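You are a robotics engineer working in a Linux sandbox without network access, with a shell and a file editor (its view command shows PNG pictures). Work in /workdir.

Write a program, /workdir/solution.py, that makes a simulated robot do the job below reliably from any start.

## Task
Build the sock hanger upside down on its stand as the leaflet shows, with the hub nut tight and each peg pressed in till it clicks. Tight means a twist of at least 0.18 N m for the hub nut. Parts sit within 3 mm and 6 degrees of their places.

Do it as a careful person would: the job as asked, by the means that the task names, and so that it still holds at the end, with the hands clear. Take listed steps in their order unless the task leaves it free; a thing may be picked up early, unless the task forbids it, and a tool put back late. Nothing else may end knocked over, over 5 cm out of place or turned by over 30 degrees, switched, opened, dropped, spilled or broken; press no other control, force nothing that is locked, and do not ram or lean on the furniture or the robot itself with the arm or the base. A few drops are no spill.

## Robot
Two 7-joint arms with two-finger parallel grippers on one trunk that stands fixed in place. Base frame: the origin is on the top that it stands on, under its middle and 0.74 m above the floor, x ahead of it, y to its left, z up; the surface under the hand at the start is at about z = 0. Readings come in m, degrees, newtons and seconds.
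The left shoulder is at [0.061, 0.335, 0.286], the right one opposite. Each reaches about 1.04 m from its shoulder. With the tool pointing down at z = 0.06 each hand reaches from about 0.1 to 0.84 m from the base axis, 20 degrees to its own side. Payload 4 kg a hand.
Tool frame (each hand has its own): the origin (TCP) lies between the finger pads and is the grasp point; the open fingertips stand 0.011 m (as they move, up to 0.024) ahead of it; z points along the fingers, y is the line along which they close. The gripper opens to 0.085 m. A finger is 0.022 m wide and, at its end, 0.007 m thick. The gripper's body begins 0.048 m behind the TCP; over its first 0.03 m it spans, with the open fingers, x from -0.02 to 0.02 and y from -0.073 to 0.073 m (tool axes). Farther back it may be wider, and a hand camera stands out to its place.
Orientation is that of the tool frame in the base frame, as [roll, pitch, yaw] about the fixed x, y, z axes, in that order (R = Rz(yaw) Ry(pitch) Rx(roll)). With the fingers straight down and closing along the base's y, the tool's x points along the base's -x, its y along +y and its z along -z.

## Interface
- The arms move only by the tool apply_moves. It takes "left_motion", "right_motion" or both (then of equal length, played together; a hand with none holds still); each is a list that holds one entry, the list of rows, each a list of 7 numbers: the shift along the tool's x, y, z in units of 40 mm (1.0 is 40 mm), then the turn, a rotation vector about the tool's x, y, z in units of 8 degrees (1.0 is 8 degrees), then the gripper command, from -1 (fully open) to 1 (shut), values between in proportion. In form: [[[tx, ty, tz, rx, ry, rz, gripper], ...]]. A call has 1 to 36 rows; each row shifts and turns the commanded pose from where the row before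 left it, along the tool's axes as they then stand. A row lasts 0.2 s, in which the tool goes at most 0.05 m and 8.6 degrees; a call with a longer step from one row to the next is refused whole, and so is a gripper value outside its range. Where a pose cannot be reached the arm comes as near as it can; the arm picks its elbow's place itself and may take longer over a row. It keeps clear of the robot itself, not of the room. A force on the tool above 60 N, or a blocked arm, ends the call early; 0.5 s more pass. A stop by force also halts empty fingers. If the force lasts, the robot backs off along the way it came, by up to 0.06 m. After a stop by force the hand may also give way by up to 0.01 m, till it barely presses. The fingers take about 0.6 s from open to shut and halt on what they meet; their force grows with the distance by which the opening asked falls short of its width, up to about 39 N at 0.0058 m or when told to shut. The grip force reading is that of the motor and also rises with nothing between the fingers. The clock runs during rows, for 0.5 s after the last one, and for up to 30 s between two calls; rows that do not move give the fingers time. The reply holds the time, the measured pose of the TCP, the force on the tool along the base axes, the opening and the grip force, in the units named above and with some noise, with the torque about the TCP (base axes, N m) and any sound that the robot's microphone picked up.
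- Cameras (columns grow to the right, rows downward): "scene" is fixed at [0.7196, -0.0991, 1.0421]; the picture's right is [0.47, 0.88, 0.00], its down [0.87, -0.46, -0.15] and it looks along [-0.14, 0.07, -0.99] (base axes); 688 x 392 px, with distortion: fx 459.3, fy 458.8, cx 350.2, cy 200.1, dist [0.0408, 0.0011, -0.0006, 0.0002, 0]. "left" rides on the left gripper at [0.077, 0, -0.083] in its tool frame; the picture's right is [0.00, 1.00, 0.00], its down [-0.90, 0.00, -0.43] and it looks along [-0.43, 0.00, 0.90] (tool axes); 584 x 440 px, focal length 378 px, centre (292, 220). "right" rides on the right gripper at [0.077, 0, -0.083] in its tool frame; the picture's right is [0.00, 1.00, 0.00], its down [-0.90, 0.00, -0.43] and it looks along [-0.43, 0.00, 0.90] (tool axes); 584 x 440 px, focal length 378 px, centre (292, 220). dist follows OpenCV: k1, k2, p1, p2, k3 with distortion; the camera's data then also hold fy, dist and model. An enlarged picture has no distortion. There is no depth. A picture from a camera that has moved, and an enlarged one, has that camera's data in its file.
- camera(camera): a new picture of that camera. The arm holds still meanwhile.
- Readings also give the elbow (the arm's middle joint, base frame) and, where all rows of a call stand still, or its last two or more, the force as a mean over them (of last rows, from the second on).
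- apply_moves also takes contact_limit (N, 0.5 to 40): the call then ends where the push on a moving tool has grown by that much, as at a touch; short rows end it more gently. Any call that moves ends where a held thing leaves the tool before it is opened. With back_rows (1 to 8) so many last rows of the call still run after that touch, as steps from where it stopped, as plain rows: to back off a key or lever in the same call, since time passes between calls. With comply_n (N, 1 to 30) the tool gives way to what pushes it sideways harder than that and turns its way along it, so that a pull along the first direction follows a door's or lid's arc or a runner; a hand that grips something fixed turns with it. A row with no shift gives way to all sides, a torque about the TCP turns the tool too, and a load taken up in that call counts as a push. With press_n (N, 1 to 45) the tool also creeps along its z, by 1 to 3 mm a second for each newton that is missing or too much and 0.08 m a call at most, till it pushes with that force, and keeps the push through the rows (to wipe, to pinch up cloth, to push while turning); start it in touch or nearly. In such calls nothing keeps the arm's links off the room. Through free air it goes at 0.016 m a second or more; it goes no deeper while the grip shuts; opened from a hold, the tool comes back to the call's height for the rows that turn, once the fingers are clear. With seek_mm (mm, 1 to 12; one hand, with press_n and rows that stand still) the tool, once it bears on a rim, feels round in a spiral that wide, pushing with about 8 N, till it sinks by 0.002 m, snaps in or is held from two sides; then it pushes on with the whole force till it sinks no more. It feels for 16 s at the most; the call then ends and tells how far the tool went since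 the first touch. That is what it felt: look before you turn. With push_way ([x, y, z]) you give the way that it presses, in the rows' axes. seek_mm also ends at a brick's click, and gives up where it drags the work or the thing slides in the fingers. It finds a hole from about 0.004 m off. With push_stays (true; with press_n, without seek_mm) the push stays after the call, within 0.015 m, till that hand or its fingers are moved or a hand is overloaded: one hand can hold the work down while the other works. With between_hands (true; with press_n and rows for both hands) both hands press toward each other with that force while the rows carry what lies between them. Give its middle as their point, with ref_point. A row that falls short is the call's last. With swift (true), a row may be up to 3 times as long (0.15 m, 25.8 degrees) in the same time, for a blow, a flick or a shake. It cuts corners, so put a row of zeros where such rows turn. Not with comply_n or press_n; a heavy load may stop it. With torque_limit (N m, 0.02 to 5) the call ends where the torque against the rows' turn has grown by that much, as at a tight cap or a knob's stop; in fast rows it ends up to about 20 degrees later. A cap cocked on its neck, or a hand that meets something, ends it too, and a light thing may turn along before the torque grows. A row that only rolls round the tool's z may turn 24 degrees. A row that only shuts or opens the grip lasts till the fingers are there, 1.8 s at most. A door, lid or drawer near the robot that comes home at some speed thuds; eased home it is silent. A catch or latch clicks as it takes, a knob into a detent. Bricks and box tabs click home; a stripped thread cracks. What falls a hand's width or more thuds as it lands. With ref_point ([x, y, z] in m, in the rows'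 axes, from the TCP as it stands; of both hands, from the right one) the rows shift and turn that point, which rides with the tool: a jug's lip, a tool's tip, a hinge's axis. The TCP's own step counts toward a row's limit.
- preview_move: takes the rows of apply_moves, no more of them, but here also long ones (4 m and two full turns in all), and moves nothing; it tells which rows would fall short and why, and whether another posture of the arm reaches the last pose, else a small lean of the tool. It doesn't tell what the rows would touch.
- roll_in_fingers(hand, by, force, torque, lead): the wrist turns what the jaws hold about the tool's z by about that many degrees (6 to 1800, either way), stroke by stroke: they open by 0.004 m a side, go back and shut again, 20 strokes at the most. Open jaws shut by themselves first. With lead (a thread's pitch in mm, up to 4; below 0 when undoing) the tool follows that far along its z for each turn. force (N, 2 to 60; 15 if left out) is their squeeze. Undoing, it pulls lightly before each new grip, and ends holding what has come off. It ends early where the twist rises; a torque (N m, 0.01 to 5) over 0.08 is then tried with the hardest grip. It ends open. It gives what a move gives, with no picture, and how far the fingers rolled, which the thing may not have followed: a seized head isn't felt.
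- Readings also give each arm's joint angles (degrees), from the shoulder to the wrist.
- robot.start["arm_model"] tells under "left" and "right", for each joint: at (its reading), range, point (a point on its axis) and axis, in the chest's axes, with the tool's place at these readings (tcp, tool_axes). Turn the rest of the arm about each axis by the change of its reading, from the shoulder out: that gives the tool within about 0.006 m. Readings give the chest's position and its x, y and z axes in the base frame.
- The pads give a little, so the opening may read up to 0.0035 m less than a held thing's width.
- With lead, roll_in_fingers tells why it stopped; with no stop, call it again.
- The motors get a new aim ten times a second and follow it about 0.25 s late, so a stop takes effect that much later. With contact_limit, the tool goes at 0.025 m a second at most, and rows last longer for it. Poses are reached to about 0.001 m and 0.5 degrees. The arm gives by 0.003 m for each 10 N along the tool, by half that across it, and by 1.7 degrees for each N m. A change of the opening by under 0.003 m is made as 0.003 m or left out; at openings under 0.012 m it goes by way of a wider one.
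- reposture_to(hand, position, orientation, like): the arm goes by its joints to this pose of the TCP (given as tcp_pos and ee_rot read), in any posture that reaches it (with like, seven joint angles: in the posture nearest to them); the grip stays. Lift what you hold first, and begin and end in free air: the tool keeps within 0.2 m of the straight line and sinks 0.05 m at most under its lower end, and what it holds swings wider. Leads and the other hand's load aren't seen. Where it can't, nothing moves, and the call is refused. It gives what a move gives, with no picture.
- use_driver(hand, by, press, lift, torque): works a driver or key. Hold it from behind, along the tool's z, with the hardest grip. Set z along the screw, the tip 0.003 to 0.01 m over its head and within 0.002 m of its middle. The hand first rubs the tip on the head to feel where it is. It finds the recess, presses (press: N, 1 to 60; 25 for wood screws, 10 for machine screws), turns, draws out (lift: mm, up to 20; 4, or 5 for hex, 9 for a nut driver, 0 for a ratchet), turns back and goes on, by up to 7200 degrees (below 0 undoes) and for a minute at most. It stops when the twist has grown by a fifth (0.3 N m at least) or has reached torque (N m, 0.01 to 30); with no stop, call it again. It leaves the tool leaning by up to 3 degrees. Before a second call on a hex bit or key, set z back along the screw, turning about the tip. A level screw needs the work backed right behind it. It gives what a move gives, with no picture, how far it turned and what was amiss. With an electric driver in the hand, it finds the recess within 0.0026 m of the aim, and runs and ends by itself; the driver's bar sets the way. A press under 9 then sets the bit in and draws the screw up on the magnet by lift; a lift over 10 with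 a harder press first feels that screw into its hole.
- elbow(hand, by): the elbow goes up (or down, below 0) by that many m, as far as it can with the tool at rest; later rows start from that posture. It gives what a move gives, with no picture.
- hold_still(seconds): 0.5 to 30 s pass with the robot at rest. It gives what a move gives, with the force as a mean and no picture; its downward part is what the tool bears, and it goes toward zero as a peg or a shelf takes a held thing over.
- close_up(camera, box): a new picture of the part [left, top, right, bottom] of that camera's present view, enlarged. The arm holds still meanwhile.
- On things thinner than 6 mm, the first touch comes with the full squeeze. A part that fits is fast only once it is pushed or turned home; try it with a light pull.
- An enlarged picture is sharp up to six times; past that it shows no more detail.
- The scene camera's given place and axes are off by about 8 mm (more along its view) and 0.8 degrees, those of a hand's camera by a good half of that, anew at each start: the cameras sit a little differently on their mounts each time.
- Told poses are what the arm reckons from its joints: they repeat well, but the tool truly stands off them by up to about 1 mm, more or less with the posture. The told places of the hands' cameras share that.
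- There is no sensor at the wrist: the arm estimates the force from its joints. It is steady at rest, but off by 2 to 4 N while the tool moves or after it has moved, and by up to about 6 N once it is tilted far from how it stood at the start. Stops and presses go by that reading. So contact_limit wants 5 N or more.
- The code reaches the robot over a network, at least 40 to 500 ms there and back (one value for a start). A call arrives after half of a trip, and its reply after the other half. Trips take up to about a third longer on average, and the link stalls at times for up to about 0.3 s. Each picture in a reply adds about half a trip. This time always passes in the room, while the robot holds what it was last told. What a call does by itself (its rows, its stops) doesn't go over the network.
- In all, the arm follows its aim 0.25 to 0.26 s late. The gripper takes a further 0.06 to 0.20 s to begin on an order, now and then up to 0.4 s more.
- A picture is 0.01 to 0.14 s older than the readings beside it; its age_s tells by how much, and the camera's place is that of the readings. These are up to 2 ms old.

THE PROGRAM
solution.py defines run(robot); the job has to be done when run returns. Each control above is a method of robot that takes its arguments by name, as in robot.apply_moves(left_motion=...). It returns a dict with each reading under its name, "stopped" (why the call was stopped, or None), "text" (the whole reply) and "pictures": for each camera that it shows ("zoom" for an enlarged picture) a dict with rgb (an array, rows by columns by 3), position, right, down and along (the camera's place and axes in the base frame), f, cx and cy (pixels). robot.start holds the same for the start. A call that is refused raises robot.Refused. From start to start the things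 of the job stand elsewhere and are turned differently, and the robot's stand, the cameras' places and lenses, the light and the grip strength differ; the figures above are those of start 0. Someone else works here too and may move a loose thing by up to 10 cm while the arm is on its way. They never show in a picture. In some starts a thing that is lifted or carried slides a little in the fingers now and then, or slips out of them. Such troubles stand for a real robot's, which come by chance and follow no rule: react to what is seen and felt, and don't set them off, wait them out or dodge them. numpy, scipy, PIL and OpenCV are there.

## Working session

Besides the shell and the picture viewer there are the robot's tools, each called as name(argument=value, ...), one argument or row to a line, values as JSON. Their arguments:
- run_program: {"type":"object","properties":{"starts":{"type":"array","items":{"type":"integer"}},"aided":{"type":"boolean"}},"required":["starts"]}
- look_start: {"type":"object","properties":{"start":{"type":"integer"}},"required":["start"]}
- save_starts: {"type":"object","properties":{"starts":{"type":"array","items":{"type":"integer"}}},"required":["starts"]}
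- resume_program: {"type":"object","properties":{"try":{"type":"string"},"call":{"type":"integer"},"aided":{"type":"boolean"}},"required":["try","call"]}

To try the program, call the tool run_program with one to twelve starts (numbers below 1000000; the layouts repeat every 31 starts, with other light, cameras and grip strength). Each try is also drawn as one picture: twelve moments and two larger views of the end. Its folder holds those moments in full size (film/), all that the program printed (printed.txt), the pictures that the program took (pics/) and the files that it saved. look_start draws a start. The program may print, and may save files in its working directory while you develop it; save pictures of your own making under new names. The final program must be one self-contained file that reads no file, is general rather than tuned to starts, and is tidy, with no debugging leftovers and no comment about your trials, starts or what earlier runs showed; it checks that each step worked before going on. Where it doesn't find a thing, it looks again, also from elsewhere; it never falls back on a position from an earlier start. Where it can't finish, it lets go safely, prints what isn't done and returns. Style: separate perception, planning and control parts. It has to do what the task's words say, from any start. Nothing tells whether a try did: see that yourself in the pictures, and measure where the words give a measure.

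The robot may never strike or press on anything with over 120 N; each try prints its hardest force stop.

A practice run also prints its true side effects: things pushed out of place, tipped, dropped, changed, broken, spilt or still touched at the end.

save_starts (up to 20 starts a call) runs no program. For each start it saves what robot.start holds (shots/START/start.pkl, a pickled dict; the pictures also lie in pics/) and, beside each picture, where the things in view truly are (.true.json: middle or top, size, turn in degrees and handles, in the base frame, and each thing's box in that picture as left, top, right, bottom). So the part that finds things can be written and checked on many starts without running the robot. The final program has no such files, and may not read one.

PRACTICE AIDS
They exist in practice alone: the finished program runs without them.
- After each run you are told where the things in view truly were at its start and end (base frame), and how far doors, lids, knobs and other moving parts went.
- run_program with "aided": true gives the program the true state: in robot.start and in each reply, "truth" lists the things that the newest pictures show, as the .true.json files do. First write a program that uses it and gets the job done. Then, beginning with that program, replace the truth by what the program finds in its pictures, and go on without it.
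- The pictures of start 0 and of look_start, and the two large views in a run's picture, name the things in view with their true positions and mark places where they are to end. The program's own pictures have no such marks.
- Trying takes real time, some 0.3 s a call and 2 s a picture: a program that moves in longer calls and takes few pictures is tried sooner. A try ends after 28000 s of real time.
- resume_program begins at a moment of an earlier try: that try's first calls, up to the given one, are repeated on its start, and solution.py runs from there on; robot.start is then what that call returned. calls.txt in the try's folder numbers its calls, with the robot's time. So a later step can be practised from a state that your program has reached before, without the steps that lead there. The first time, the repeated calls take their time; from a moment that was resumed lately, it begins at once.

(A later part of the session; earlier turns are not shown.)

View /workdir/pics/m.png

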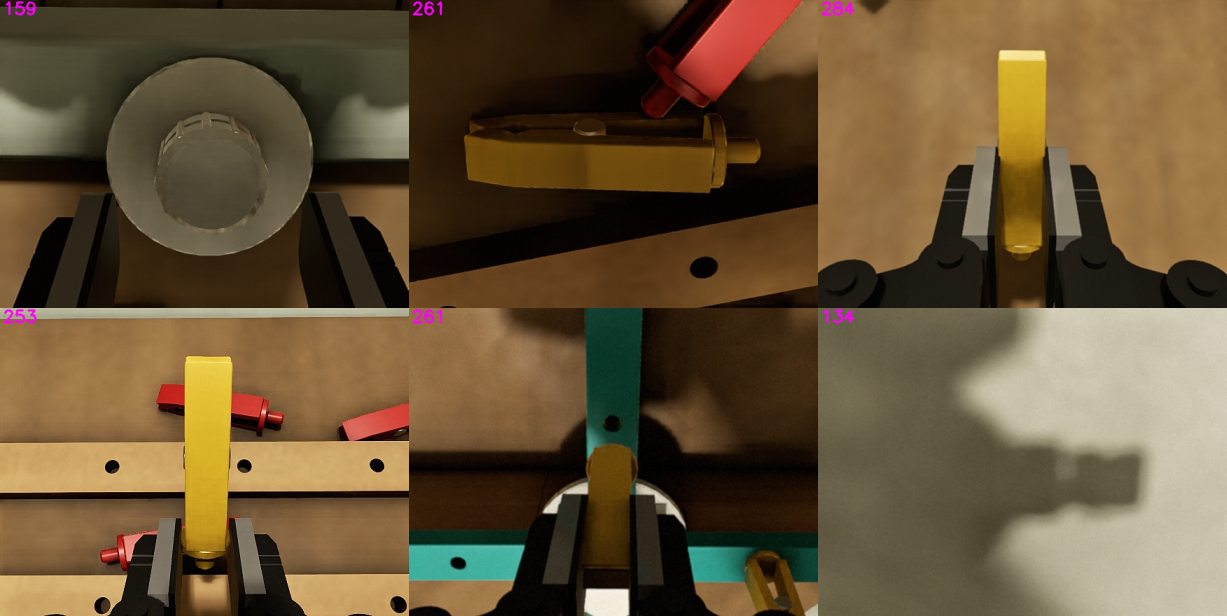

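```bash
cd /workdir && for d in 011_start1 011_start3 011_start5 011_start11; do echo == $d; grep 'calibrate ->' runs/$d/trace.txt | cut -c12-150; awk '/turn_hub_to_its_stop/{f=1} / fit \(arm, 0/{f=0} f' runs/$d/trace.txt | grep 'fit_pose\|torque\|turn_ag\|shut' | sed 's/.*fit_pose -> (//; s/.*torque_limit=//; s/g[0-9.]* F.*ez[.0-9]*//' | cut -c1-60 | tr '\n' ' '; echo; grep -A1 'lay_arm ->\|check_the_arms ->' -B1 runs/$d/trace.txt | grep fit_pose | sed 's/.*fit_pose -> (//' | tr '\n' ' '; echo; done; dev/ts 011_start3 150 184 170 | grep -v 'mv[0-9]* <\|find_parts'
```

```text
== 011_start1
 calibrate -> (<-4.4 -3.1 3.8 y-0.4 t0>, <505.4 -8.7 -0.5 y90.7 t0>, <505.2 -8.9 75.5 y135.7 t0>, 0.714)
 calibrate -> (<-1.2 1.4 0.4 y0.0 t0>, <505.7 -10.4 -0.4 y89.8 t0>, <505.8 -10.5 75.6 y134.8 t0>, 0.694)
<505.4 -10.8 75.6 y134.8 t0>, 0.6369) <505.3 -10.8 75.6 y134.6 t0>, 0.6326) <505.4 -10.8 75.6 y134.9 t0>, 0.6278)  76  138.7  shut_on -> True 0.25 +2.0s <505.9 -10.7 111.9 y84.0 t0>  stopped=stopped in   77  140.7  turn_against -> True <505.4 -10.8 75.7 y130.3 t0>, 0.6036) <505.4 -10.8 75.7 y130.2 t0>, 0.6123) <505.5 -9.8 75.6 y134.3 t0>, 0.3158) 
<459.9 44.8 82.4 y130.0 t0>, 0.9233) <450.8 -56.5 82.0 y-140.2 t0>, 0.9709) <552.3 -64.9 81.9 y-49.6 t1>, 0.9709) <559.9 37.6 81.6 y42.0 t0>, 0.9815) <559.5 38.6 81.2 y41.8 t0>, 0.9022) 
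== 011_start3
 calibrate -> (<1.6 -2.2 6.9 y-0.5 t0>, <504.2 -9.1 -0.0 y90.6 t0>, <504.2 -9.2 76.0 y135.6 t0>, 0.7524)
 calibrate -> (<-2.1 5.0 -1.6 y0.5 t0>, <506.6 -9.1 0.6 y90.5 t0>, <506.5 -9.1 76.6 y135.4 t0>, 0.7116)
<504.0 -9.4 76.4 y135.5 t0>, 0.647) <504.0 -9.4 76.4 y135.4 t0>, 0.6454) <504.0 -9.4 76.4 y135.6 t0>, 0.6506)  54  101.5  shut_on -> True 0.25 +1.6s <504.9 -9.5 112.7 y-96.0 t0>    55  103.1  turn_against -> False <504.2 -9.3 76.4 y130.6 t0>, 0.6768) <504.2 -9.3 76.3 y130.5 t0>, 0.6809) <504.1 -9.3 76.3 y139.5 t0>, 0.4041) 
<460.3 46.3 83.3 y130.6 t0>, 0.9444) <452.1 -56.0 83.2 y-139.1 t1>, 0.9603) <553.0 -63.2 83.0 y-48.2 t0>, 0.9365) <560.6 37.7 83.3 y41.0 t0>, 0.9127) <560.5 38.2 82.8 y41.1 t0>, 0.9435) 
== 011_start5
 calibrate -> (<3.0 1.1 -6.6 y-0.9 t1>, <505.0 -9.7 -0.4 y90.4 t0>, <504.9 -9.8 75.6 y135.4 t0>, 0.6856)
 calibrate -> (<-2.2 -0.3 -7.4 y-0.2 t0>, <505.0 -9.9 -1.2 y90.4 t0>, <505.0 -10.1 74.8 y135.4 t0>, 0.7878)
<505.1 -9.8 75.0 y135.4 t0>, 0.5052) <505.2 -9.9 75.0 y134.9 t0>, 0.4628) <505.1 -10.1 75.1 y136.4 t0>, 0.4686)  60   97.4  shut_on -> True 0.25 +1.4s <505.2 -9.3 111.9 y-96.6 t0>    61   98.8  turn_against -> False <505.0 -9.9 75.4 y130.8 t0>, 0.54) <505.1 -9.9 75.4 y130.4 t0>, 0.5544) <505.0 -10.1 75.2 y139.4 t0>, 0.3207) 
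<460.0 44.9 81.1 y130.1 t0>, 0.9339) <450.8 -55.9 81.1 y-139.3 t0>, 0.9788) <550.0 -64.5 81.6 y-49.7 t0>, 0.9603) <559.3 36.3 81.8 y41.1 t0>, 0.9259) <559.2 37.1 81.0 y41.1 t0>, 0.9945) 
== 011_start11
 calibrate -> (<-0.2 -3.9 1.3 y-0.3 t0>, <505.8 -10.0 0.1 y90.3 t0>, <505.7 -10.1 76.1 y135.3 t0>, 0.7256)
 calibrate -> (<-3.9 -1.8 0.7 y-0.2 t0>, <504.4 -9.9 -1.2 y90.2 t0>, <504.4 -10.0 74.8 y135.1 t0>, 0.7699)
<505.7 -9.3 75.0 y135.3 t0>, 0.4516) <505.7 -9.3 75.0 y135.1 t0>, 0.4462) <505.6 -9.3 75.0 y135.5 t0>, 0.4369)  53  105.9  shut_on -> True 0.25 +1.5s <505.4 -9.6 111.7 y-96.6 t0>    54  107.4  turn_against -> False <506.0 -9.3 75.2 y130.4 t0>, 0.4645) <506.0 -9.3 75.2 y130.2 t0>, 0.4731) <505.9 -9.8 75.1 y138.9 t0>, 0.2933) 
<457.9 44.7 81.4 y130.2 t0>, 0.9947) <449.4 -56.0 81.6 y-139.5 t0>, 0.9683) <550.0 -64.1 81.5 y-49.9 t0>, 0.9815) <558.6 36.2 81.6 y39.9 t0>, 0.9365) <558.9 37.0 80.9 y39.9 t1>, 0.975) 
150 # R mv2 cl=6 <506.3 -9.7 124.6 y41.8 t0> g27.6 F[0, -1, 1] TOUCH
150 feel -> 0.004565
150 screw (right)
151 # R roll_in_fingers by=720 torque=0.4 lead=1.25 <506.0 -9.9 123.4 y-138.6 t0> g42.0 F[0, 0, 1] fingers rolled=720.0 strokes=5
151 screw -> False
151 nut_on_stud (right)
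154 fit_pose -> (<506.4 -9.6 94.0 y131.6 t0>, 0.7027)
154 nut_on_stud -> hub nut<506.4 -9.6 94.0 y131.6 t0> s0.70
154 start_nut -> True
154 PRINT Fitted hub nut 1 of 1.
154 tighten_nut ()
158 # R mv2 cl=6 <507.3 -9.7 122.3 y-3.4 t0> g42.0 F[0, 1, 1] 
158 feel -> -0.0001931
158 screw (right)
159 # R roll_in_fingers by=720 torque=0.4 lead=1.25 <505.1 -9.6 121.1 y-3.7 t0> g41.6 fingers rolled=720.0 strokes=6
159 screw -> False
159 nut_on_stud (right)
162 fit_pose -> (<506.7 -9.1 91.0 y131.5 t0>, 0.6429)
162 nut_on_stud -> hub nut<506.7 -9.1 91.0 y131.5 t0> s0.64
165 # R mv2 cl=6 <506.7 -8.8 118.7 y-3.2 t0> g41.6 F[-1, 0, 0] 
165 feel -> -0.0008218
165 screw (right)
166 # R roll_in_fingers by=720 torque=0.4 lead=1.25 <506.3 -9.9 119.3 y-49.4 t1> g42.0 F[1, 0, 0] stopped=the twist at the wrist rose to the torque asked for fingers roll
166 screw -> True
167 shut_on -> True
168 # R mv13 torque_limit=0.4 <506.1 -9.8 119.3 y-73.9 t1> g28.1 
168 turn_against -> False
168 nut_on_stud (right)
171 fit_pose -> (<506.6 -9.6 90.0 y131.5 t0>, 0.7501)
171 nut_on_stud -> hub nut<506.6 -9.6 90.0 y131.5 t0> s0.75
175 # R mv2 cl=6 <507.1 -8.7 117.2 y-3.6 t0> g41.6 F[0, -1, 1] 
175 feel -> -0.001285
175 screw (right)
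176 # R roll_in_fingers by=720 torque=0.4 lead=1.25 <506.5 -10.0 119.0 y-54.8 t0> g41.3 stopped=the twist at the wrist rose to the torque asked for fingers rolled=45.0 st
176 screw -> True
177 shut_on -> True
178 # R mv13 torque_limit=0.4 <506.5 -10.1 119.1 y-57.6 t0> g27.6 F[0, 0, 1] the torque grew by the amount asked; the commanded pose is now the measured one stopped in ro
178 turn_against -> True
178 nut_on_stud (right)
181 fit_pose -> (<506.9 -9.3 90.1 y131.5 t0>, 0.7621)
181 nut_on_stud -> hub nut<506.9 -9.3 90.1 y131.5 t0> s0.76
181 PRINT The hub nut is tight.
181 straighten ()
183 fit_pose -> (<506.1 -8.4 76.7 y131.5 t0>, 0.9322)
183 fit_pose -> (<506.1 -8.4 76.7 y131.5 t0>, 0.9322)
183 fit_pose -> (<506.1 -8.4 76.7 y131.5 t0>, 0.9322)
```

```bash
cd /workdir; wc -l src/*.py dev/*.py; cat src/a_geometry.py src/b_models.py
```

```text
   227 src/a_geometry.py
   164 src/b_models.py
   383 src/c_perception.py
   334 src/d_planning.py
   178 src/e_control.py
   627 src/f_job.py
    30 dev/core.py
    58 dev/dims.py
    12 dev/exp_common.py
   174 dev/fake.py
    93 dev/fitcore.py
   143 dev/geometry0.py
   119 dev/lib0.py
    18 dev/lib1.py
     3 dev/model3.py
    14 dev/mont.py
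    36 dev/rp.py
     5 dev/showlog.py
    22 dev/t1.py
    48 dev/t10.py
    23 dev/t11.py
    26 dev/t12.py
    13 dev/t13.py
    18 dev/t14.py
    30 dev/t2.py
    21 dev/t3.py
    16 dev/t4.py
    12 dev/t5.py
    19 dev/t6.py
     5 dev/t7.py
    19 dev/t8.py
    21 dev/t9.py
    18 dev/truthparts.py
   107 dev/wrap.py
  3036 total
"""Build the sock hanger on its stand: four arms, the hub nut, four yellow and four red pegs.

Arms are laid on the hub pins and the nut is screwed down by one hand. Each peg is picked up
by one hand and passed to the other, which holds it end on and presses it in.

Parts of this file: geometry, models, perception, planning, control and the job itself.
Poses are 4 x 4 matrices; lengths are in m unless marked as mm; angles are in degrees.
"""
import itertools
from dataclasses import dataclass, field
from functools import lru_cache

import cv2
import numpy as np
from scipy.ndimage import gaussian_filter1d
from scipy.spatial import ConvexHull
from scipy.spatial.transform import Rotation

# =============================================================================
# Geometry
# =============================================================================

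MM = 0.001
UP = np.array([0.0, 0.0, 1.0])
SAME = np.eye(4)


def unit(v):
    v = np.asarray(v, float)
    return v / np.maximum(np.linalg.norm(v, axis=-1, keepdims=True), 1e-12)


def pose(position=(0, 0, 0), axes=None):
    result = np.eye(4)
    result[:3, 3] = position
    if axes is not None:
        result[:3, :3] = axes
    return result


def shift(x=0.0, y=0.0, z=0.0):
    return pose((x, y, z))


def turn(axis, degrees):
    """Rotation about the x, y or z axis."""
    result = np.eye(4)
    i, j = {"x": (1, 2), "y": (2, 0), "z": (0, 1)}[axis]
    cos, sin = np.cos(np.radians(degrees)), np.sin(np.radians(degrees))
    result[[i, i, j, j], [i, j, i, j]] = cos, -sin, sin, cos
    return result


def twist(six):
    """Pose from a shift and a rotation vector in degrees."""
    return pose(six[:3], Rotation.from_rotvec(six[3:6], degrees=True).as_matrix())


def untwist(a):
    return np.concatenate([a[:3, 3], Rotation.from_matrix(a[:3, :3]).as_rotvec(degrees=True)])


def frame(position, z, x):
    """Pose with the given z axis and an x axis as near as can be to x."""
    z = unit(z)
    x = unit(np.asarray(x, float) - z * np.dot(x, z))
    return pose(position, np.column_stack([x, np.cross(z, x), z]))


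def inverse(a):
    return np.linalg.inv(a)


def apply(a, points):
    return np.asarray(points, float) @ a[:3, :3].T + a[:3, 3]


def heading(degrees):
    return np.array([np.cos(np.radians(degrees)), np.sin(np.radians(degrees)), 0.0])


def yaw_of(v):
    return float(np.degrees(np.arctan2(v[1], v[0])))


def wrap(degrees, period=360.0):
    return (degrees + period / 2) % period - period / 2


def flat_pose(position, yaw):
    return pose(position) @ turn("z", yaw)


def tool_down(position, yaw):
    return frame(position, -UP, heading(yaw))


def distance(a, b):
    return float(np.linalg.norm(a[:3, 3] - b[:3, 3]))


def spacing_on_plan(a, b):
    return float(np.linalg.norm(a[:2, 3] - b[:2, 3]))


def angle(a, b):
    """Degrees between the orientations of two poses."""
    return float(np.degrees(np.arccos(np.clip(((a[:3, :3] * b[:3, :3]).sum() - 1) / 2, -1, 1))))


def angle_between(u, v):
    return float(np.degrees(np.arccos(np.clip(unit(u) @ unit(v), -1, 1))))


def ramp(values, low, high):
    return np.clip((values - low) / (high - low), 0, 1)


def box(x0, x1, y0, y1, z0, z1):
    """Corners of a box given in mm."""
    return np.array(list(itertools.product((x0, x1), (y0, y1), (z0, z1))), float) * MM


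def lathe(*profile, x=0.0, y=0.0, sides=24):
    """Corners of a convex round body about an upright axis, from (radius, z) pairs in mm."""
    t = np.linspace(0, 2 * np.pi, sides, endpoint=False)
    return np.vstack([np.column_stack([x + r * np.cos(t), y + r * np.sin(t), np.full(sides, z)])
                      for r, z in profile]) * MM


def prism(half_width, *outline):
    """Corners of a body that extends along x, from (y, z) pairs in mm."""
    return np.array([(x, y, z) for x in (-half_width, half_width) for y, z in outline]) * MM


def fourfold(corners):
    return [apply(turn("z", 90 * k), corners) for k in range(4)]


def padded(tables):
    """Stacks tables of unequal length by repeating their rows."""
    length = max(len(table) for table in tables)
    return np.array([np.resize(table, (length, table.shape[1])) for table in tables])


class Solid:
    """A set of convex bodies, kept as corners and face planes."""

    def __init__(self, corners, planes=None):
        if planes is None:
            planes = [np.unique(ConvexHull(body).equations.round(7), axis=0) for body in corners]
        self.corners = corners if isinstance(corners, np.ndarray) else padded(corners)
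        self.planes = planes if isinstance(planes, np.ndarray) else padded(planes)

    @staticmethod
    def union(solids):
        return Solid([body for s in solids for body in s.corners], [body for s in solids for body in s.planes])

    def some(self, which):
        return Solid(self.corners[which], self.planes[which])

    def ranges(self, points):
        """For each body and point, a lower bound of their distance."""
        return (self.planes[..., :3] @ np.reshape(points, (-1, 3)).T + self.planes[..., 3:]).max(axis=1)

    def near(self, point, radius):
        return self.some(self.ranges(point)[:, 0] < radius)

    def at(self, place):
        normals = self.planes[..., :3] @ place[:3, :3].T
        offsets = self.planes[..., 3] - normals @ place[:3, 3]
        return Solid(apply(place, self.corners), np.dstack([normals, offsets]))

    def beyond(self, other):
        """For each pair of bodies, how far the other's lies outside the best face of this one's."""
        heights = self.planes[..., :3].reshape(-1, 3) @ other.corners.reshape(-1, 3).T
        heights = heights.reshape(self.planes.shape[:2] + other.corners.shape[:2]).min(axis=3)
        return (heights + self.planes[..., 3:]).max(axis=1)

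    def gap(self, other):
        """A lower bound of the distance between two solids; below 0 where they overlap."""
        if not len(self.corners):
            return np.inf
        return float(np.maximum(self.beyond(other), other.beyond(self).T).min())

    def hides(self, points, eye):
        """Which of the points lie behind or inside one of the bodies, as seen from eye."""
        normals = self.planes[..., :3]
        height = normals @ points.T + self.planes[..., 3:] + 0.1 * MM
        slope = normals @ (eye - points).T
        reach = -height / np.where(np.abs(slope) < 1e-12, 1e-12, slope)
        enter = np.where(slope < 0, reach, 0.0).max(axis=1)
        leave = np.where(slope >= 0, reach, 1.0).min(axis=1)
        return (np.maximum(enter, 0) < np.minimum(leave, 1)).any(axis=0)


class Shape:
    """The edges of convex bodies and of bores in them (x, y, z, radius in mm, and facing)."""

    def __init__(self, bodies, bores=(), spacing=1.0 * MM):
        self.solid, self.spacing, edges = Solid(bodies), spacing, []
        for corners in bodies:
            hull = ConvexHull(corners)
            normals = hull.equations[:, :3]
            for i, others in enumerate(hull.neighbors):
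                for k, j in enumerate(others):
                    if j > i and normals[i] @ normals[j] < 0.9999:
                        a, b = corners[np.delete(hull.simplices[i], k)]
                        edges.append((a, b, normals[i], normals[j]))
        for x, y, z, radius, facing in bores:
            rim = lathe((radius, z), x=x, y=y, sides=16)
            edges += [(a, b, facing * UP, -facing * UP) for a, b in zip(rim, np.roll(rim, 1, axis=0))]
        self.starts, self.ends, self.normals_a, self.normals_b = np.transpose(edges, (1, 0, 2))

    def visible_edges(self, eye):
        """Points and directions along the outlines and sharp edges that show from eye."""
        ways = unit(eye - (self.starts + self.ends) / 2)
        cos_a, cos_b = (self.normals_a * ways).sum(1), (self.normals_b * ways).sum(1)
        smooth = (self.normals_a * self.normals_b).sum(1) > 0.9
        shown = np.flatnonzero(np.where(smooth, cos_a * cos_b < 0, np.maximum(cos_a, cos_b) > 0.25))
        spans = self.ends[shown] - self.starts[shown]
        counts = np.ceil(np.linalg.norm(spans, axis=1) / self.spacing).astype(int)
        which = np.repeat(np.arange(len(shown)), counts)
        share = (np.arange(len(which)) - (np.cumsum(counts) - counts)[which] + 0.5) / counts[which]
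        points = self.starts[shown][which] + spans[which] * share[:, None]
        seen = ~self.solid.hides(points, eye)
        return points[seen], unit(spans)[which][seen]


# =============================================================================
# Models of the kit, of what stands around it and of the gripper (tables in mm)
# =============================================================================

# The board's origin is on the table under the hub; its x runs toward the two peg rails.
BOARD_TOP, STAND_TOP = 12 * MM, 76 * MM
SLAB = box(-350, 350, -165, 165, 0, 12)
RAILS = [box(x - 13, x + 13, -111, 134, 12, 23.5) for x in (185.3, 250.3)]
WALLS = [apply(turn("z", 45), wall) for wall in fourfold(box(36.3, 130, -6, 6, 12, 76))]
BOARD = Shape([SLAB] + RAILS + WALLS, spacing=5 * MM)
GROUND = Solid([box(-2000, 2000, -2000, 2000, -50, 0), SLAB] + RAILS)
STAND = Solid(WALLS + [lathe((38, 12), (38, 87), sides=8), lathe((4.5, 76), (4.5, 95.5), sides=8)])
HUB_ON_BOARD = shift(z=STAND_TOP) @ turn("z", 45)

# The hub's origin is the middle of its disc's top; its x runs through a pin.
HUB = Shape([lathe((36, -4.5), (36, 0), sides=48), lathe((4, 0), (4, 18.5), (3, 19.5), sides=12)]
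            + fourfold(box(10.7, 23.8, 10.7, 23.8, 0, 9.2))
            + fourfold(lathe((3, 0), (3, 10), (2, 11), x=21, sides=12)), spacing=1.5 * MM)

# The leaflet's origin is the middle of its lower edge; it leans back along its y.
SHEET_ON_LEAFLET = shift(z=4 * MM) @ turn("x", 60)
SHEET = apply(SHEET_ON_LEAFLET, box(-210, 210, 0, 300, -1, 0))
EASEL = Solid([np.vstack([SHEET, box(-210, 210, 0, 193, 0, 1)])])
PRINTED_STROKES = np.array([(77, 113, 175, 15), (175, 113, 77, 15), (-90, 43, 45, 75), (-55, 120, 7, 23),
                            (-93, 178, -7, 205), (-72, 218, -32, 165), (-201, 8, 201, 8), (-201, 140, 201, 140),
                            (-201, 8, -201, 271), (-100, 8, -100, 271), (201, 8, 201, 271)]) * MM

# An arm's x runs outward, from its pin hole to its middle and outer peg holes.
PIN_HOLE, MIDDLE_HOLE, OUTER_HOLE = -50.7, -3.6, 46.4
ARM_BODY = box(-60.5, 60.5, -10, 10, -6, 6)
ARM_ON_HUB = shift(x=(21 - PIN_HOLE) * MM, z=6 * MM)

# The nut's origin is the middle of its underside.
NUT_ON_HUB, NUT_ON_STUD = shift(z=12 * MM), shift(z=19 * MM)

# A peg's z runs from its jaws to its stem; its flat flanks face along y.
PEG_HALF_LENGTH, PEG_COLLAR, PEG_STEM = 33.5 * MM, 24.4 * MM, 9.1 * MM
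PEG_BODY = np.array([(sx * half, sy * 6.05, z) for half, z in ((3.1, -33.5), (5.75, -22.9), (8, 21.4))
                     for sx in (-1, 1) for sy in (-1, 1)]) * MM


@dataclass(frozen=True, eq=False)
class Kind:
    """A kind of part.

    footprint: length and width of its patch of colour from above.
    lies: its resting poses in a level frame at that patch's middle, x along its length.
    grips: tool poses in its own frame with which it can be fitted, and the width between the jaws.
    leeway: how far (m, degrees) a hold may be from such a grip.
    """

    name: str
    count: int
    shape: Shape
    solid: Solid
    footprint: tuple
    lies: tuple
    grips: tuple
    width: float
    leeway: tuple


def peg_kind(name):
    return Kind(name, 4,
                Shape([PEG_BODY, lathe((8.25, 21.4), (8.25, 24.4)),
                       lathe((2.9, 24.4), (2.9, 32.7), (2.1, 33.5), sides=16)]),
                Solid([PEG_BODY, lathe((8.4, 21.4), (8.4, 24.4), sides=8), box(-2.9, 2.9, -2.9, 2.9, 24.4, 33.5)]),
                footprint=(61 * MM, 13 * MM),
                lies=tuple(turn("z", end) @ turn("y", 87) @ turn("z", roll) @ shift(z=2 * MM)
                           for end in (0, 180) for roll in (0, 90)),
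                grips=tuple(shift(z=-PEG_HALF_LENGTH) @ turn("z", flip) for flip in (0, 180)),
                width=12.1 * MM, leeway=(14 * MM, 25))


ARM = Kind("arm", 4, Shape([ARM_BODY], [(x, 0, 6, 3.55, 1) for x in (PIN_HOLE, MIDDLE_HOLE, OUTER_HOLE)]),
           Solid([ARM_BODY]), footprint=(121 * MM, 20 * MM), lies=(SAME, turn("z", 180), turn("x", 90)),
           grips=tuple(tool_down((x * MM, 0, 20.5 * MM), 180) for x in (0, 12, -8)),
           width=20 * MM, leeway=(10 * MM, 18))
NUT = Kind("hub nut", 1,
           Shape([lathe((29, 0), (29, 2.2), sides=48), lathe((14, 2.2), (14, 19), (12, 21), sides=32)]),
           Solid([lathe((30, 0), (30, 2.2), sides=8), lathe((14.5, 2.2), (14.5, 21), sides=8)]),
           footprint=(58 * MM, 58 * MM), lies=(shift(z=-6 * MM), turn("x", 180) @ shift(z=-13 * MM)),
           grips=tuple(tool_down((0, 0, 28.5 * MM), yaw) for yaw in range(0, 360, 45)),
           width=28 * MM, leeway=(2 * MM, 4))
YELLOW_PEG, RED_PEG = peg_kind("yellow peg"), peg_kind("red peg")
KINDS = (ARM, NUT, YELLOW_PEG, RED_PEG)
PEG_HOLES = {YELLOW_PEG: MIDDLE_HOLE * MM, RED_PEG: OUTER_HOLE * MM}


@dataclass(eq=False)
class Part:
    kind: Kind
    pose: np.ndarray
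    score: float = 1.0

    def solid(self):
        return self.kind.solid.at(self.pose)

    def level_frame(self):
        """A level frame at the part's middle, x along its length."""
        place = self.pose @ inverse(self.kind.lies[0])
        return flat_pose(place[:3, 3], yaw_of(place[:3, 0]))


@dataclass(eq=False)
class Load:
    """A part between the jaws: its pose in the tool's frame and the width at which it is held."""

    kind: Kind
    in_hand: np.ndarray
    width: float


def arm_seat(hub, index):
    return hub @ turn("z", 90 * index) @ ARM_ON_HUB


def peg_seat(arm, kind):
    return arm @ shift(x=PEG_HOLES[kind], z=6 * MM + PEG_COLLAR) @ turn("x", 180)


def seat_on(hub, kind, index):
    """Where a part belongs in the finished hanger."""
    if kind is NUT:
        return hub @ NUT_ON_HUB
    return arm_seat(hub, index) if kind is ARM else peg_seat(arm_seat(hub, index), kind)


HANGER = Solid.union([kind.solid.at(seat_on(SAME, kind, index)) for kind in KINDS for index in range(kind.count)])
CROSS = Shape([apply(arm_seat(SAME, index), ARM_BODY) for index in range(4)], spacing=2 * MM)

TRUNK = Solid([lathe((75, 0), (75, 500), sides=8)])
FULL_OPENING = 85 * MM
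CAMERA_ON_TOOL = pose((0.077, 0, -0.083), np.column_stack([(0, 1, 0), (-0.9027, 0, -0.4303), (-0.4303, 0, 0.9027)]))
FINGERS = slice(10)


def fingertip(opening):
    """How far the fingertips stand ahead of the TCP."""
    return float(np.sqrt((57.5 * MM) ** 2 - (opening / 2 - 5.5 * MM) ** 2)) - 32.8 * MM


def gripper(opening):
    return gripper_for_mm(round(opening / MM))


@lru_cache(maxsize=None)
def gripper_for_mm(opening):
    """The fingers with their links, then the gripper's body, the wrist and the camera."""
    y, z = opening / 2, fingertip(opening * MM) / MM
    crank = np.radians(33.8) - np.arcsin((y - 5) / 57.1)
    knee_y, knee_z = 30.6 + 31.8 * np.cos(crank), -83.4 + 31.8 * np.sin(crank)
    one_side = [prism(11, (y, z), (y + 7, z), (y + 7, z - 38), (y, z - 38)),
                prism(10, (y + 7, z - 5.5), (y + 11, z - 5.5), (y + 14, z - 9), (y + 14, z - 38), (y + 7, z - 38)),
                prism(13.5, (y + 2, z - 38), (y + 14, z - 36), (y + 30, z - 46), (y + 32, z - 56), (y + 2, z - 50)),
                prism(13.5, (y + 20, z - 50), (y + 32, z - 49), (knee_y + 8, knee_z), (knee_y, knee_z - 8),
                      (knee_y - 8, knee_z)),
                prism(19.5, (y + 2, z - 40), (y + 13, z - 42), (19, -78), (7, -78))]
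    return Solid([body * [1, side, 1] for body in one_side for side in (1, -1)]
                 + [box(-20, 20, -37, 37, -78, -48), box(-14, 14, -62, 62, -92, -72),
                    lathe((44, -140), (42, -78), sides=8), lathe((60, -360), (52, -140), sides=8),
                    box(40, 98, -25, 25, -120, -78)])
```

```bash
cd /workdir; cat src/c_perception.py
```

```text
# =============================================================================
# Perception
# =============================================================================

class View:
    """A picture, its camera, and the fingers that stand in it."""

    def __init__(self, picture, correction=SAME, opening=None):
        self.tones = picture["rgb"].astype(np.float32)
        axes = np.column_stack([picture[key] for key in ("right", "down", "along")])
        self.told = pose(picture["position"], Rotation.from_matrix(axes).as_matrix())
        self.pose = self.told @ correction
        self.focal = np.array([picture["f"], picture.get("fy", picture["f"])])
        self.centre = np.array([picture["cx"], picture["cy"]]) - 0.5
        self.dist = np.array(picture.get("dist", np.zeros(5)), float)
        self.tool = self.told @ inverse(CAMERA_ON_TOOL)
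        self.fingers = [] if opening is None else [gripper(opening).some(FINGERS).at(self.tool)]

    @property
    def eye(self):
        return self.pose[:3, 3]

    def pixels(self, local):
        """Pixels of points given in the camera's axes."""
        x, y = np.moveaxis(local[..., :2] / np.maximum(local[..., 2:], 0.01), -1, 0)
        k1, k2, p1, p2, k3 = self.dist
        r2 = x * x + y * y
        radial = 1 + r2 * (k1 + r2 * (k2 + r2 * k3))
        return np.stack([x * radial + 2 * p1 * x * y + p2 * (r2 + 2 * x * x),
                         y * radial + p1 * (r2 + 2 * y * y) + 2 * p2 * x * y], axis=-1) * self.focal + self.centre

    def project(self, points):
        return self.pixels(apply(inverse(self.pose), points))

    def contains(self, pixels, margin=0):
        size = np.array(self.tones.shape[1::-1])
        return ((pixels >= margin) & (pixels <= size - 1 - margin)).all(axis=-1)

    def shows(self, points, hidden_by=()):
        points = np.reshape(points, (-1, 3))
        seen = self.contains(self.project(points), 3)
        for solid in self.fingers + list(hidden_by):
            seen &= ~solid.hides(points, self.eye)
        return seen

    def open_area(self, hidden_by):
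        """Mask of the picture: 1 where none of the solids stands in the way."""
        mask = np.ones(self.tones.shape[:2], np.float32)
        for solid in self.fingers + list(hidden_by):
            for corners in self.project(solid.corners):
                cv2.fillConvexPoly(mask, cv2.convexHull(np.clip(corners, -1e4, 1e4).astype(np.int32)), 0)
        return mask


def sample(image, pixels):
    """Values of an image at a two-dimensional table of pixels; 0 outside it."""
    return cv2.remap(image, pixels.astype(np.float32), None, cv2.INTER_LINEAR)


class Plan:
    """A level rectangle of the room, drawn to scale from one view."""

    def __init__(self, view, place, half_length, half_width, step):
        self.place, self.step = place @ shift(-half_length, -half_width), step
        columns, rows = np.meshgrid(np.arange(0, 2 * half_length, step), np.arange(0, 2 * half_width, step))
        self.pixels = view.project(apply(self.place, np.dstack([columns, rows, np.zeros_like(rows)])))

    def draw(self, image):
        return sample(image, self.pixels)

    def pose_at(self, row, column, yaw=0.0):
        return self.place @ shift(column * self.step, row * self.step) @ turn("z", yaw)


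# ----- Fitting models to the edges in pictures -----

def find_edges(view, pixels, normals, reach):
    """Offset along each normal of the clearest colour step within reach (px), and its strength."""
    blur = max(0.8, reach / 10)
    half = int(reach + 3 * blur) + 1
    steps = np.arange(-half, half + 1)
    along = normals[:, ::-1] * [1, -1]
    limit = np.array(view.tones.shape[1::-1]) - 1
    profile = np.mean([sample(view.tones, np.clip((pixels + along * side * blur)[:, None]
                                                  + normals[:, None] * steps[:, None], 0, limit))
                       for side in (-1.5, -0.5, 0.5, 1.5)], axis=0)
    slope = gaussian_filter1d(profile, blur, axis=1, order=1) * blur * 2.5 / (profile.mean(axis=1, keepdims=True) + 30)
    grey = slope.mean(axis=2, keepdims=True)
    strength = np.sqrt(grey[..., 0] ** 2 + 3 * ((slope - grey) ** 2).sum(axis=2))
    inner, offsets = strength[:, 1:-1], steps[1:-1]
    peak = (inner >= strength[:, :-2]) & (inner >= strength[:, 2:]) & (np.abs(offsets) <= reach)
    best = (np.sqrt(inner) * np.exp(-0.5 * (offsets / reach) ** 2) * peak).argmax(axis=1)
    rows = np.arange(len(best))
    before, at, after = (strength[rows, best + k] for k in range(3))
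    fine = np.clip(0.5 * (before - after) / np.minimum(before - 2 * at + after, -1e-9), -0.5, 0.5)
    return offsets[best] + fine, at * peak[rows, best]


class Sight:
    """The edges of one shape as they should show in one view, and the picture's edges near them."""

    def __init__(self, view, shape, hidden_by=()):
        self.view, self.shape, self.hidden_by = view, shape, hidden_by

    def lay_out(self, local):
        """Takes the shape's pose in the camera's axes; returns the pixels of its edges."""
        points, ways = self.shape.visible_edges(inverse(local)[:3, 3])
        seen = self.view.shows(apply(self.view.pose @ local, points), self.hidden_by)
        self.points = points[seen]
        pixels = self.view.pixels(apply(local, self.points))
        ahead = self.view.pixels(apply(local, self.points + ways[seen] * 0.1 * MM))
        self.normals = unit(ahead - pixels)[:, ::-1] * [1, -1]
        return pixels

    def match(self, local, reach):
        pixels = self.lay_out(local)
        self.found, self.strength, self.slack = pixels, np.zeros(0), np.zeros(0)
        if len(pixels):
            reach = float(np.clip(reach * self.view.focal[0] / max(local[2, 3], 0.05), 2.0, 80.0))
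            offsets, self.strength = find_edges(self.view, pixels, self.normals, reach)
            self.found, self.slack = pixels + self.normals * offsets[:, None], np.full(len(pixels), reach / 4)

    def misses(self, local):
        return ((self.view.pixels(apply(local, self.points)) - self.found) * self.normals).sum(axis=1)


def fit_edges(sights, locals_of, spread, reaches):
    """Finds the parameters, about 0 within spread, that bring the shapes onto their edges.

    locals_of gives each shape's pose in its camera's axes; reaches (mm) narrow the search step
    by step. Returns the parameters and the share of the expected edges that were found.
    """
    spread = np.asarray(spread, float)
    x = np.zeros(len(spread))

    def misses(values):
        return np.concatenate([sight.misses(local) for sight, local in zip(sights, locals_of(values))])

    for reach in reaches:
        for sight, local in zip(sights, locals_of(x)):
            sight.match(local, reach * MM)
        strength = np.concatenate([sight.strength for sight in sights])
        slack = np.concatenate([sight.slack for sight in sights])
        if len(strength) < 25:
            return x, 0.0
        base = misses(x)
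        slopes = np.column_stack([(misses(x + way * spread * 1e-3) - base) / 1e-3 for way in np.eye(len(x))])
        trust, step = np.minimum(strength / 0.25, 1) ** 2 / (4 * slack) ** 2, np.zeros(len(x))
        for leniency in (4, 2, 1.4, 1, 1, 1):
            weights = trust / (1 + ((base + slopes @ step) / (slack * leniency)) ** 2) ** 2
            step = -np.linalg.solve(slopes.T @ (slopes * weights[:, None]) + np.eye(len(x)),
                                    slopes.T @ (weights * base) + x / spread)
        x = x + step * spread
    return x, float(((np.abs(misses(x)) < 2 * slack) * np.minimum(strength / 0.15, 1)).mean())


NEAR, FINE = (6, 4.5, 3, 2, 1.5, 1, 0.7, 0.5), (3, 2, 1.5, 1, 0.7, 0.5, 0.5)


def fit_pose(views, shape, guess, spread, reaches=FINE, hidden_by=(), axes=None):
    """Fits a pose near guess. spread holds three shifts (mm) and three turns, along the given
    axes or else the shape's own. Returns the pose and its score."""
    about = guess if axes is None else pose(guess[:3, 3], axes[:3, :3])
    rest = inverse(about) @ guess
    lefts = [inverse(view.pose) @ about for view in views]
    x, score = fit_edges([Sight(view, shape, hidden_by) for view in views],
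                         lambda values: [left @ twist(values) @ rest for left in lefts],
                         np.maximum(spread, 1e-3) * [MM, MM, MM, 1, 1, 1], reaches)
    return about @ twist(x) @ rest, score


def search_pose(view, shape, guess, half_range, step, yaws=(0,), hidden_by=()):
    """Of the level shifts and turns of guess, the one whose edges the picture supports best."""
    local = inverse(view.pose) @ guess
    sight = Sight(view, shape, hidden_by)
    if not len(sight.lay_out(local)):
        return guess
    blur = max(1.0, 0.6 * step * view.focal[0] / local[2, 3])
    smooth = cv2.GaussianBlur(np.log(view.tones + 20), (0, 0), blur)
    slope_x, slope_y = (cv2.Sobel(smooth, cv2.CV_32F, *order, scale=blur / 3.2) for order in ((1, 0), (0, 1)))
    offsets = np.arange(-half_range, half_range + step / 2, step)
    shifts = np.array(list(itertools.product(offsets, offsets, [0.0])))
    best, best_support = guess, -1.0
    for yaw in yaws:
        pixels = view.project(apply(guess @ turn("z", yaw), sight.points) + shifts[:, None])
        across = sample(slope_x, pixels) * sight.normals[:, :1] + sample(slope_y, pixels) * sight.normals[:, 1:]
        support = np.sqrt(np.minimum(np.linalg.norm(across, axis=2), 0.6)).mean(axis=1)
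        if support.max() > best_support:
            best, best_support = pose(shifts[support.argmax()]) @ guess @ turn("z", yaw), support.max()
    return best


# ----- The board, the leaflet and the cameras' true places -----

def bar_kernel(length, width, border, yaw, step):
    """Filter for a turned rectangle: the means over it and over a border round it."""
    half = int(np.hypot(length / 2 + border, width / 2 + border) / step) + 1
    y, x = np.mgrid[-half:half + 1, -half:half + 1] * step
    cos, sin = heading(yaw)[:2]
    outside = np.maximum(np.abs(x * cos + y * sin) - length / 2, np.abs(y * cos - x * sin) - width / 2)
    inner = ramp(outside, step / 2, -step / 2)
    outer = ramp(outside, border + step / 2, border - step / 2) - inner
    return (inner / inner.sum()).astype(np.float32), (outer / outer.sum()).astype(np.float32)


def find_board(view):
    """The brown board on the pale table, from the scene camera. Returns its pose and score."""
    plan = Plan(view, shift(0.5, 0, BOARD_TOP), 0.7, 0.8, 8 * MM)
    warmth = plan.draw(np.log((view.tones[..., 0] + 8) / (view.tones[..., 1] + 8)).clip(-0.1, 0.4))
    best, best_support = None, -1.0
    for yaw in range(0, 180, 3):
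        inner, outer = bar_kernel(0.70, 0.33, 0.03, yaw, plan.step)
        support = cv2.filter2D(warmth, -1, inner - outer, borderType=cv2.BORDER_CONSTANT)
        if support.max() > best_support:
            best, best_support = plan.pose_at(*np.unravel_index(support.argmax(), support.shape), yaw), support.max()
    return max((fit_pose([view], BOARD, best @ shift(z=-BOARD_TOP) @ turn("z", flip), (15, 15, 12, 0.7, 0.7, 3),
                         (20, 14, 10, 7, 5, 4, 3)) for flip in (0, 180)), key=lambda fit: fit[1])


def find_leaflet(view, board):
    """The printed sheet that leans behind the board. Returns its pose and score."""
    light = np.log(view.tones.mean(axis=2) + 20)
    paper = cv2.morphologyEx(light, cv2.MORPH_CLOSE, np.ones((9, 9), np.uint8))
    ink = ramp(paper - light, 0.04, 0.5) * ramp(paper - np.percentile(light, 80), -0.9, -0.5)
    ink = (ink * view.open_area([BOARD.solid.at(board)])).astype(np.float32)
    strokes = np.linspace(PRINTED_STROKES[:, :2], PRINTED_STROKES[:, 2:], 14).reshape(-1, 2)
    strokes = apply(SHEET_ON_LEAFLET, np.column_stack([strokes, np.zeros(len(strokes))]))

    def best_of(places, blur):
        evidence = cv2.GaussianBlur(ink, (0, 0), blur) - cv2.GaussianBlur(ink, (0, 0), 4 * blur)
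        support = sample(evidence, view.project([apply(place, strokes) for place in places])).mean(axis=1)
        return places[support.argmax()], float(support.max())

    rough, _ = best_of([board @ turn("z", side) @ flat_pose((x, y, 0), yaw) for side in (0, 180)
                        for yaw in range(-15, 16, 3) for x in np.arange(-0.25, 0.25, 0.012)
                        for y in np.arange(0.165, 0.32, 0.012)], 2.0)
    steps = np.arange(-0.012, 0.013, 0.003)
    return best_of([rough @ flat_pose((x, y, 0), yaw) for x in steps for y in steps for yaw in range(-3, 4)], 1.0)


def calibrate(views, board):
    """Fits a hand camera's place on its mount to several views of the stand.

    Returns the camera's correction, the poses of board and hub, and the score.
    """
    hub = search_pose(views[0], HUB, board @ HUB_ON_BOARD, 32 * MM, 2 * MM)
    board = flat_pose([*hub[:2, 3], 0], yaw_of(board[:3, 0]))
    sights = [Sight(view, shape) for view in views for shape in (BOARD, HUB)]
    lefts = [inverse(view.told) for view in views]

    def unpack(x):
        placed = board @ flat_pose(x[6:9], x[9])
        return twist(x[:6]), placed, placed @ HUB_ON_BOARD @ flat_pose((x[10], x[11], 0), x[12])

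    def locals_of(x):
        correction, *placed = unpack(x)
        return [inverse(correction) @ left @ place for left in lefts for place in placed]

    spread = [5 * MM] * 3 + [0.6] * 3 + [6 * MM, 6 * MM, 3 * MM, 1.0] + [0.5 * MM, 0.5 * MM, 2.0]
    x, score = fit_edges(sights, locals_of, spread, (16, 12, 9, 6, 4, 3, 2, 1.5, 1, 0.7))
    return (*unpack(x), score)


# ----- Loose parts -----

def colour_maps(tones, on_board):
    """For each kind of part, how much each pixel has its colour, from 0 to 1.

    The lit wood of the board serves to take out the colour cast of light and camera.
    """
    chroma, brightness = -np.diff(np.log(tones + 6), axis=2), tones.max(axis=2)
    wood = chroma[on_board & (brightness > 100)]
    if len(wood) > 500:
        chroma = chroma - np.median(wood, axis=0) + np.float32((0.35, 0.5))
    warm, sunny, lit = chroma[..., 0], chroma[..., 1], ramp(brightness, 22, 36)
    golden = sunny + 0.14 * ramp(brightness, 190, 250)
    return {ARM: lit * ramp(warm, -0.04, -0.2) * ramp(sunny, 0.55, 0.4),
            NUT: ramp(brightness, 60, 100) * ramp(np.hypot(warm - 0.12, sunny - 0.17), 0.28, 0.18),
            YELLOW_PEG: lit * ramp(golden - 1.9 * warm, 0.08, 0.22) * ramp(golden, 0.38, 0.5) * ramp(warm, -0.1, 0),
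            RED_PEG: lit * ramp(warm - sunny, 0.12, 0.35) * ramp(sunny, 0.6, 0.45)}


def find_bars(patch, footprint, step):
    """Rectangles of the given size in a map of one colour, as (row, column, yaw, support)."""
    length, width = footprint
    margin = int(length / 2 / step)
    area = length * width / step ** 2
    count, labels, stats, _ = cv2.connectedComponentsWithStats((patch > 0.4).astype(np.uint8))
    kernels = {yaw: inner - 0.5 * outer for yaw in range(0, 180, 6)
               for inner, outer in [bar_kernel(length, width, 5 * MM, yaw, step)]}
    patch, bars = patch.copy(), []
    for left, top, wide, high, size in stats[1:]:
        if not 0.12 * area < size < 6 * area:
            continue
        top_left = max(top - margin, 0), max(left - margin, 0)
        crop = patch[top_left[0]:top + high + margin, top_left[1]:left + wide + margin]
        while crop[top - top_left[0]:, left - top_left[1]:][:high, :wide].sum() > 0.12 * area:
            supports = np.array([cv2.filter2D(crop, -1, kernel, borderType=cv2.BORDER_CONSTANT)
                                 for kernel in kernels.values()])
            which, row, column = np.unravel_index(supports.argmax(), supports.shape)
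            if supports.max() < 0.33:
                break
            yaw = list(kernels)[which]
            bars.append((row + top_left[0], column + top_left[1], yaw, float(supports.max())))
            outline = cv2.boxPoints(((float(column), float(row)), (length / step + 4, width / step + 3), yaw))
            cv2.fillConvexPoly(crop, outline.round().astype(np.int32), 0)
    return bars


def find_discs(patch, tones, usable, step):
    """White discs of the nut's size, lighter than what lies round them, as (row, column, yaw, support)."""
    half = int(34 * MM / step)
    y, x = np.mgrid[-half:half + 1, -half:half + 1] * step
    radius = np.hypot(x, y) + 1e-9
    disc = (radius < 26 * MM) / np.float32((radius < 26 * MM).sum())
    light = cv2.GaussianBlur(np.log(tones[..., 2] + 20), (0, 0), 0.8)
    slope_x, slope_y = (cv2.Sobel(light, cv2.CV_32F, *order) for order in ((1, 0), (0, 1)))
    weight = cv2.erode(usable, np.ones((5, 5))) / (np.hypot(slope_x, slope_y) + 0.15)
    rims = []
    for yaw in range(0, 360, 45):
        arc = np.exp(-0.5 * ((radius - 29 * MM) / (1.5 * MM)) ** 2)
        arc *= np.abs(wrap(np.degrees(np.arctan2(y, x)) - yaw)) <= 22.5
        cos, sin = heading(yaw)[:2]
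        rims.append(-cv2.filter2D((slope_x * cos + slope_y * sin) * weight, -1, arc / arc.sum()))
    support = np.sort(rims, axis=0)[1:5].mean(axis=0) * ramp(cv2.filter2D(patch, -1, disc), 0.4, 0.8)
    peaks = (support > 0.45) & (support >= cv2.dilate(support, np.ones((half, half))))
    return [(row, column, 0.0, float(support[row, column])) for row, column in np.argwhere(peaks)]


def find_parts(view, board, hidden_by, fitted=(), level=19 * MM):
    """Rough places of the loose parts in a view, taken to have their middles on the given level."""
    plan = Plan(view, board @ shift(y=0.04, z=level), 0.52, 0.3, 2 * MM)
    tones = plan.draw(cv2.GaussianBlur(view.tones, (0, 0), max(0.5, 0.6 * MM * view.focal[0] / view.eye[2])))
    usable = plan.draw(view.open_area(hidden_by))
    on_board = plan.draw(view.open_area([Solid([SLAB]).at(board)])) < 0.5
    parts = []
    for kind, colour in colour_maps(tones, on_board & (usable > 0.5)).items():
        patch = colour * usable * plan.draw(view.open_area([part.solid() for part in fitted if part.kind is kind]))
        hits = find_discs(patch, tones, usable, plan.step) if kind is NUT else find_bars(patch, kind.footprint, plan.step)
        parts += [Part(kind, plan.pose_at(row, column, yaw) @ kind.lies[0], support) for row, column, yaw, support in hits]
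    return parts


def locate(views, rough, ground, hidden_by=()):
    """Tries the ways in which a roughly placed part may lie, fits the best and sets it on the ground."""
    kind, eye = rough.kind, views[0].eye

    def lifted(place, rise):
        return pose((place[:3, 3] - eye) * rise / (place[2, 3] - eye[2])) @ place

    def hover(place):
        return ground.gap(kind.solid.at(place))

    best, best_merit = rough.pose, -1.0
    for slide, rise in itertools.product((0, -8, 8, -16, 16), (0, -11)):
        place = lifted(rough.level_frame() @ shift(x=slide * MM), rise * MM)
        for lie in kind.lies:
            fitted, score = fit_pose(views, kind.shape, place @ lie, (4, 4, 4, 8, 8, 6), NEAR, hidden_by, place)
            merit = score - 0.4 * ramp(abs(hover(fitted)), 4 * MM, 12 * MM)
            if merit > best_merit:
                best, best_merit = fitted, merit
        if rise and best_merit > 0.74:
            break
    best, score = fit_pose(views, kind.shape, best, (3, 3, 3, 6, 6, 6), FINE, hidden_by)
    return Part(kind, lifted(best, -hover(best)) if abs(hover(best)) < 6 * MM else best, score)


def fit_load(view, tool, load):
    """Where a held part sits in the jaws, allowing for its having slid. Returns the load and its score."""
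    best, best_score = load.in_hand, -1.0
    pads = shift(z=fingertip(load.width) - 6 * MM)
    slides = [(0, 0, 0), (0, 0, 0)] + list(itertools.product((0, -7, 7), (0, 7, -7), (0, -14, 14, -30, 30)))
    for count, (x, z, pitch) in enumerate(slides):
        guess = pads @ shift(x=x * MM, z=z * MM) @ turn("y", pitch) @ inverse(pads) @ load.in_hand
        fitted, score = fit_pose([view], load.kind.shape, tool @ guess, (3, 0.8, 3, 1, 6, 1),
                                 NEAR if count else FINE, axes=tool)
        if score > best_score + 0.03:
            best, best_score = inverse(tool) @ fitted, score
        if count and best_score > 0.66:
            break
    return Load(load.kind, best, load.width), best_score
```

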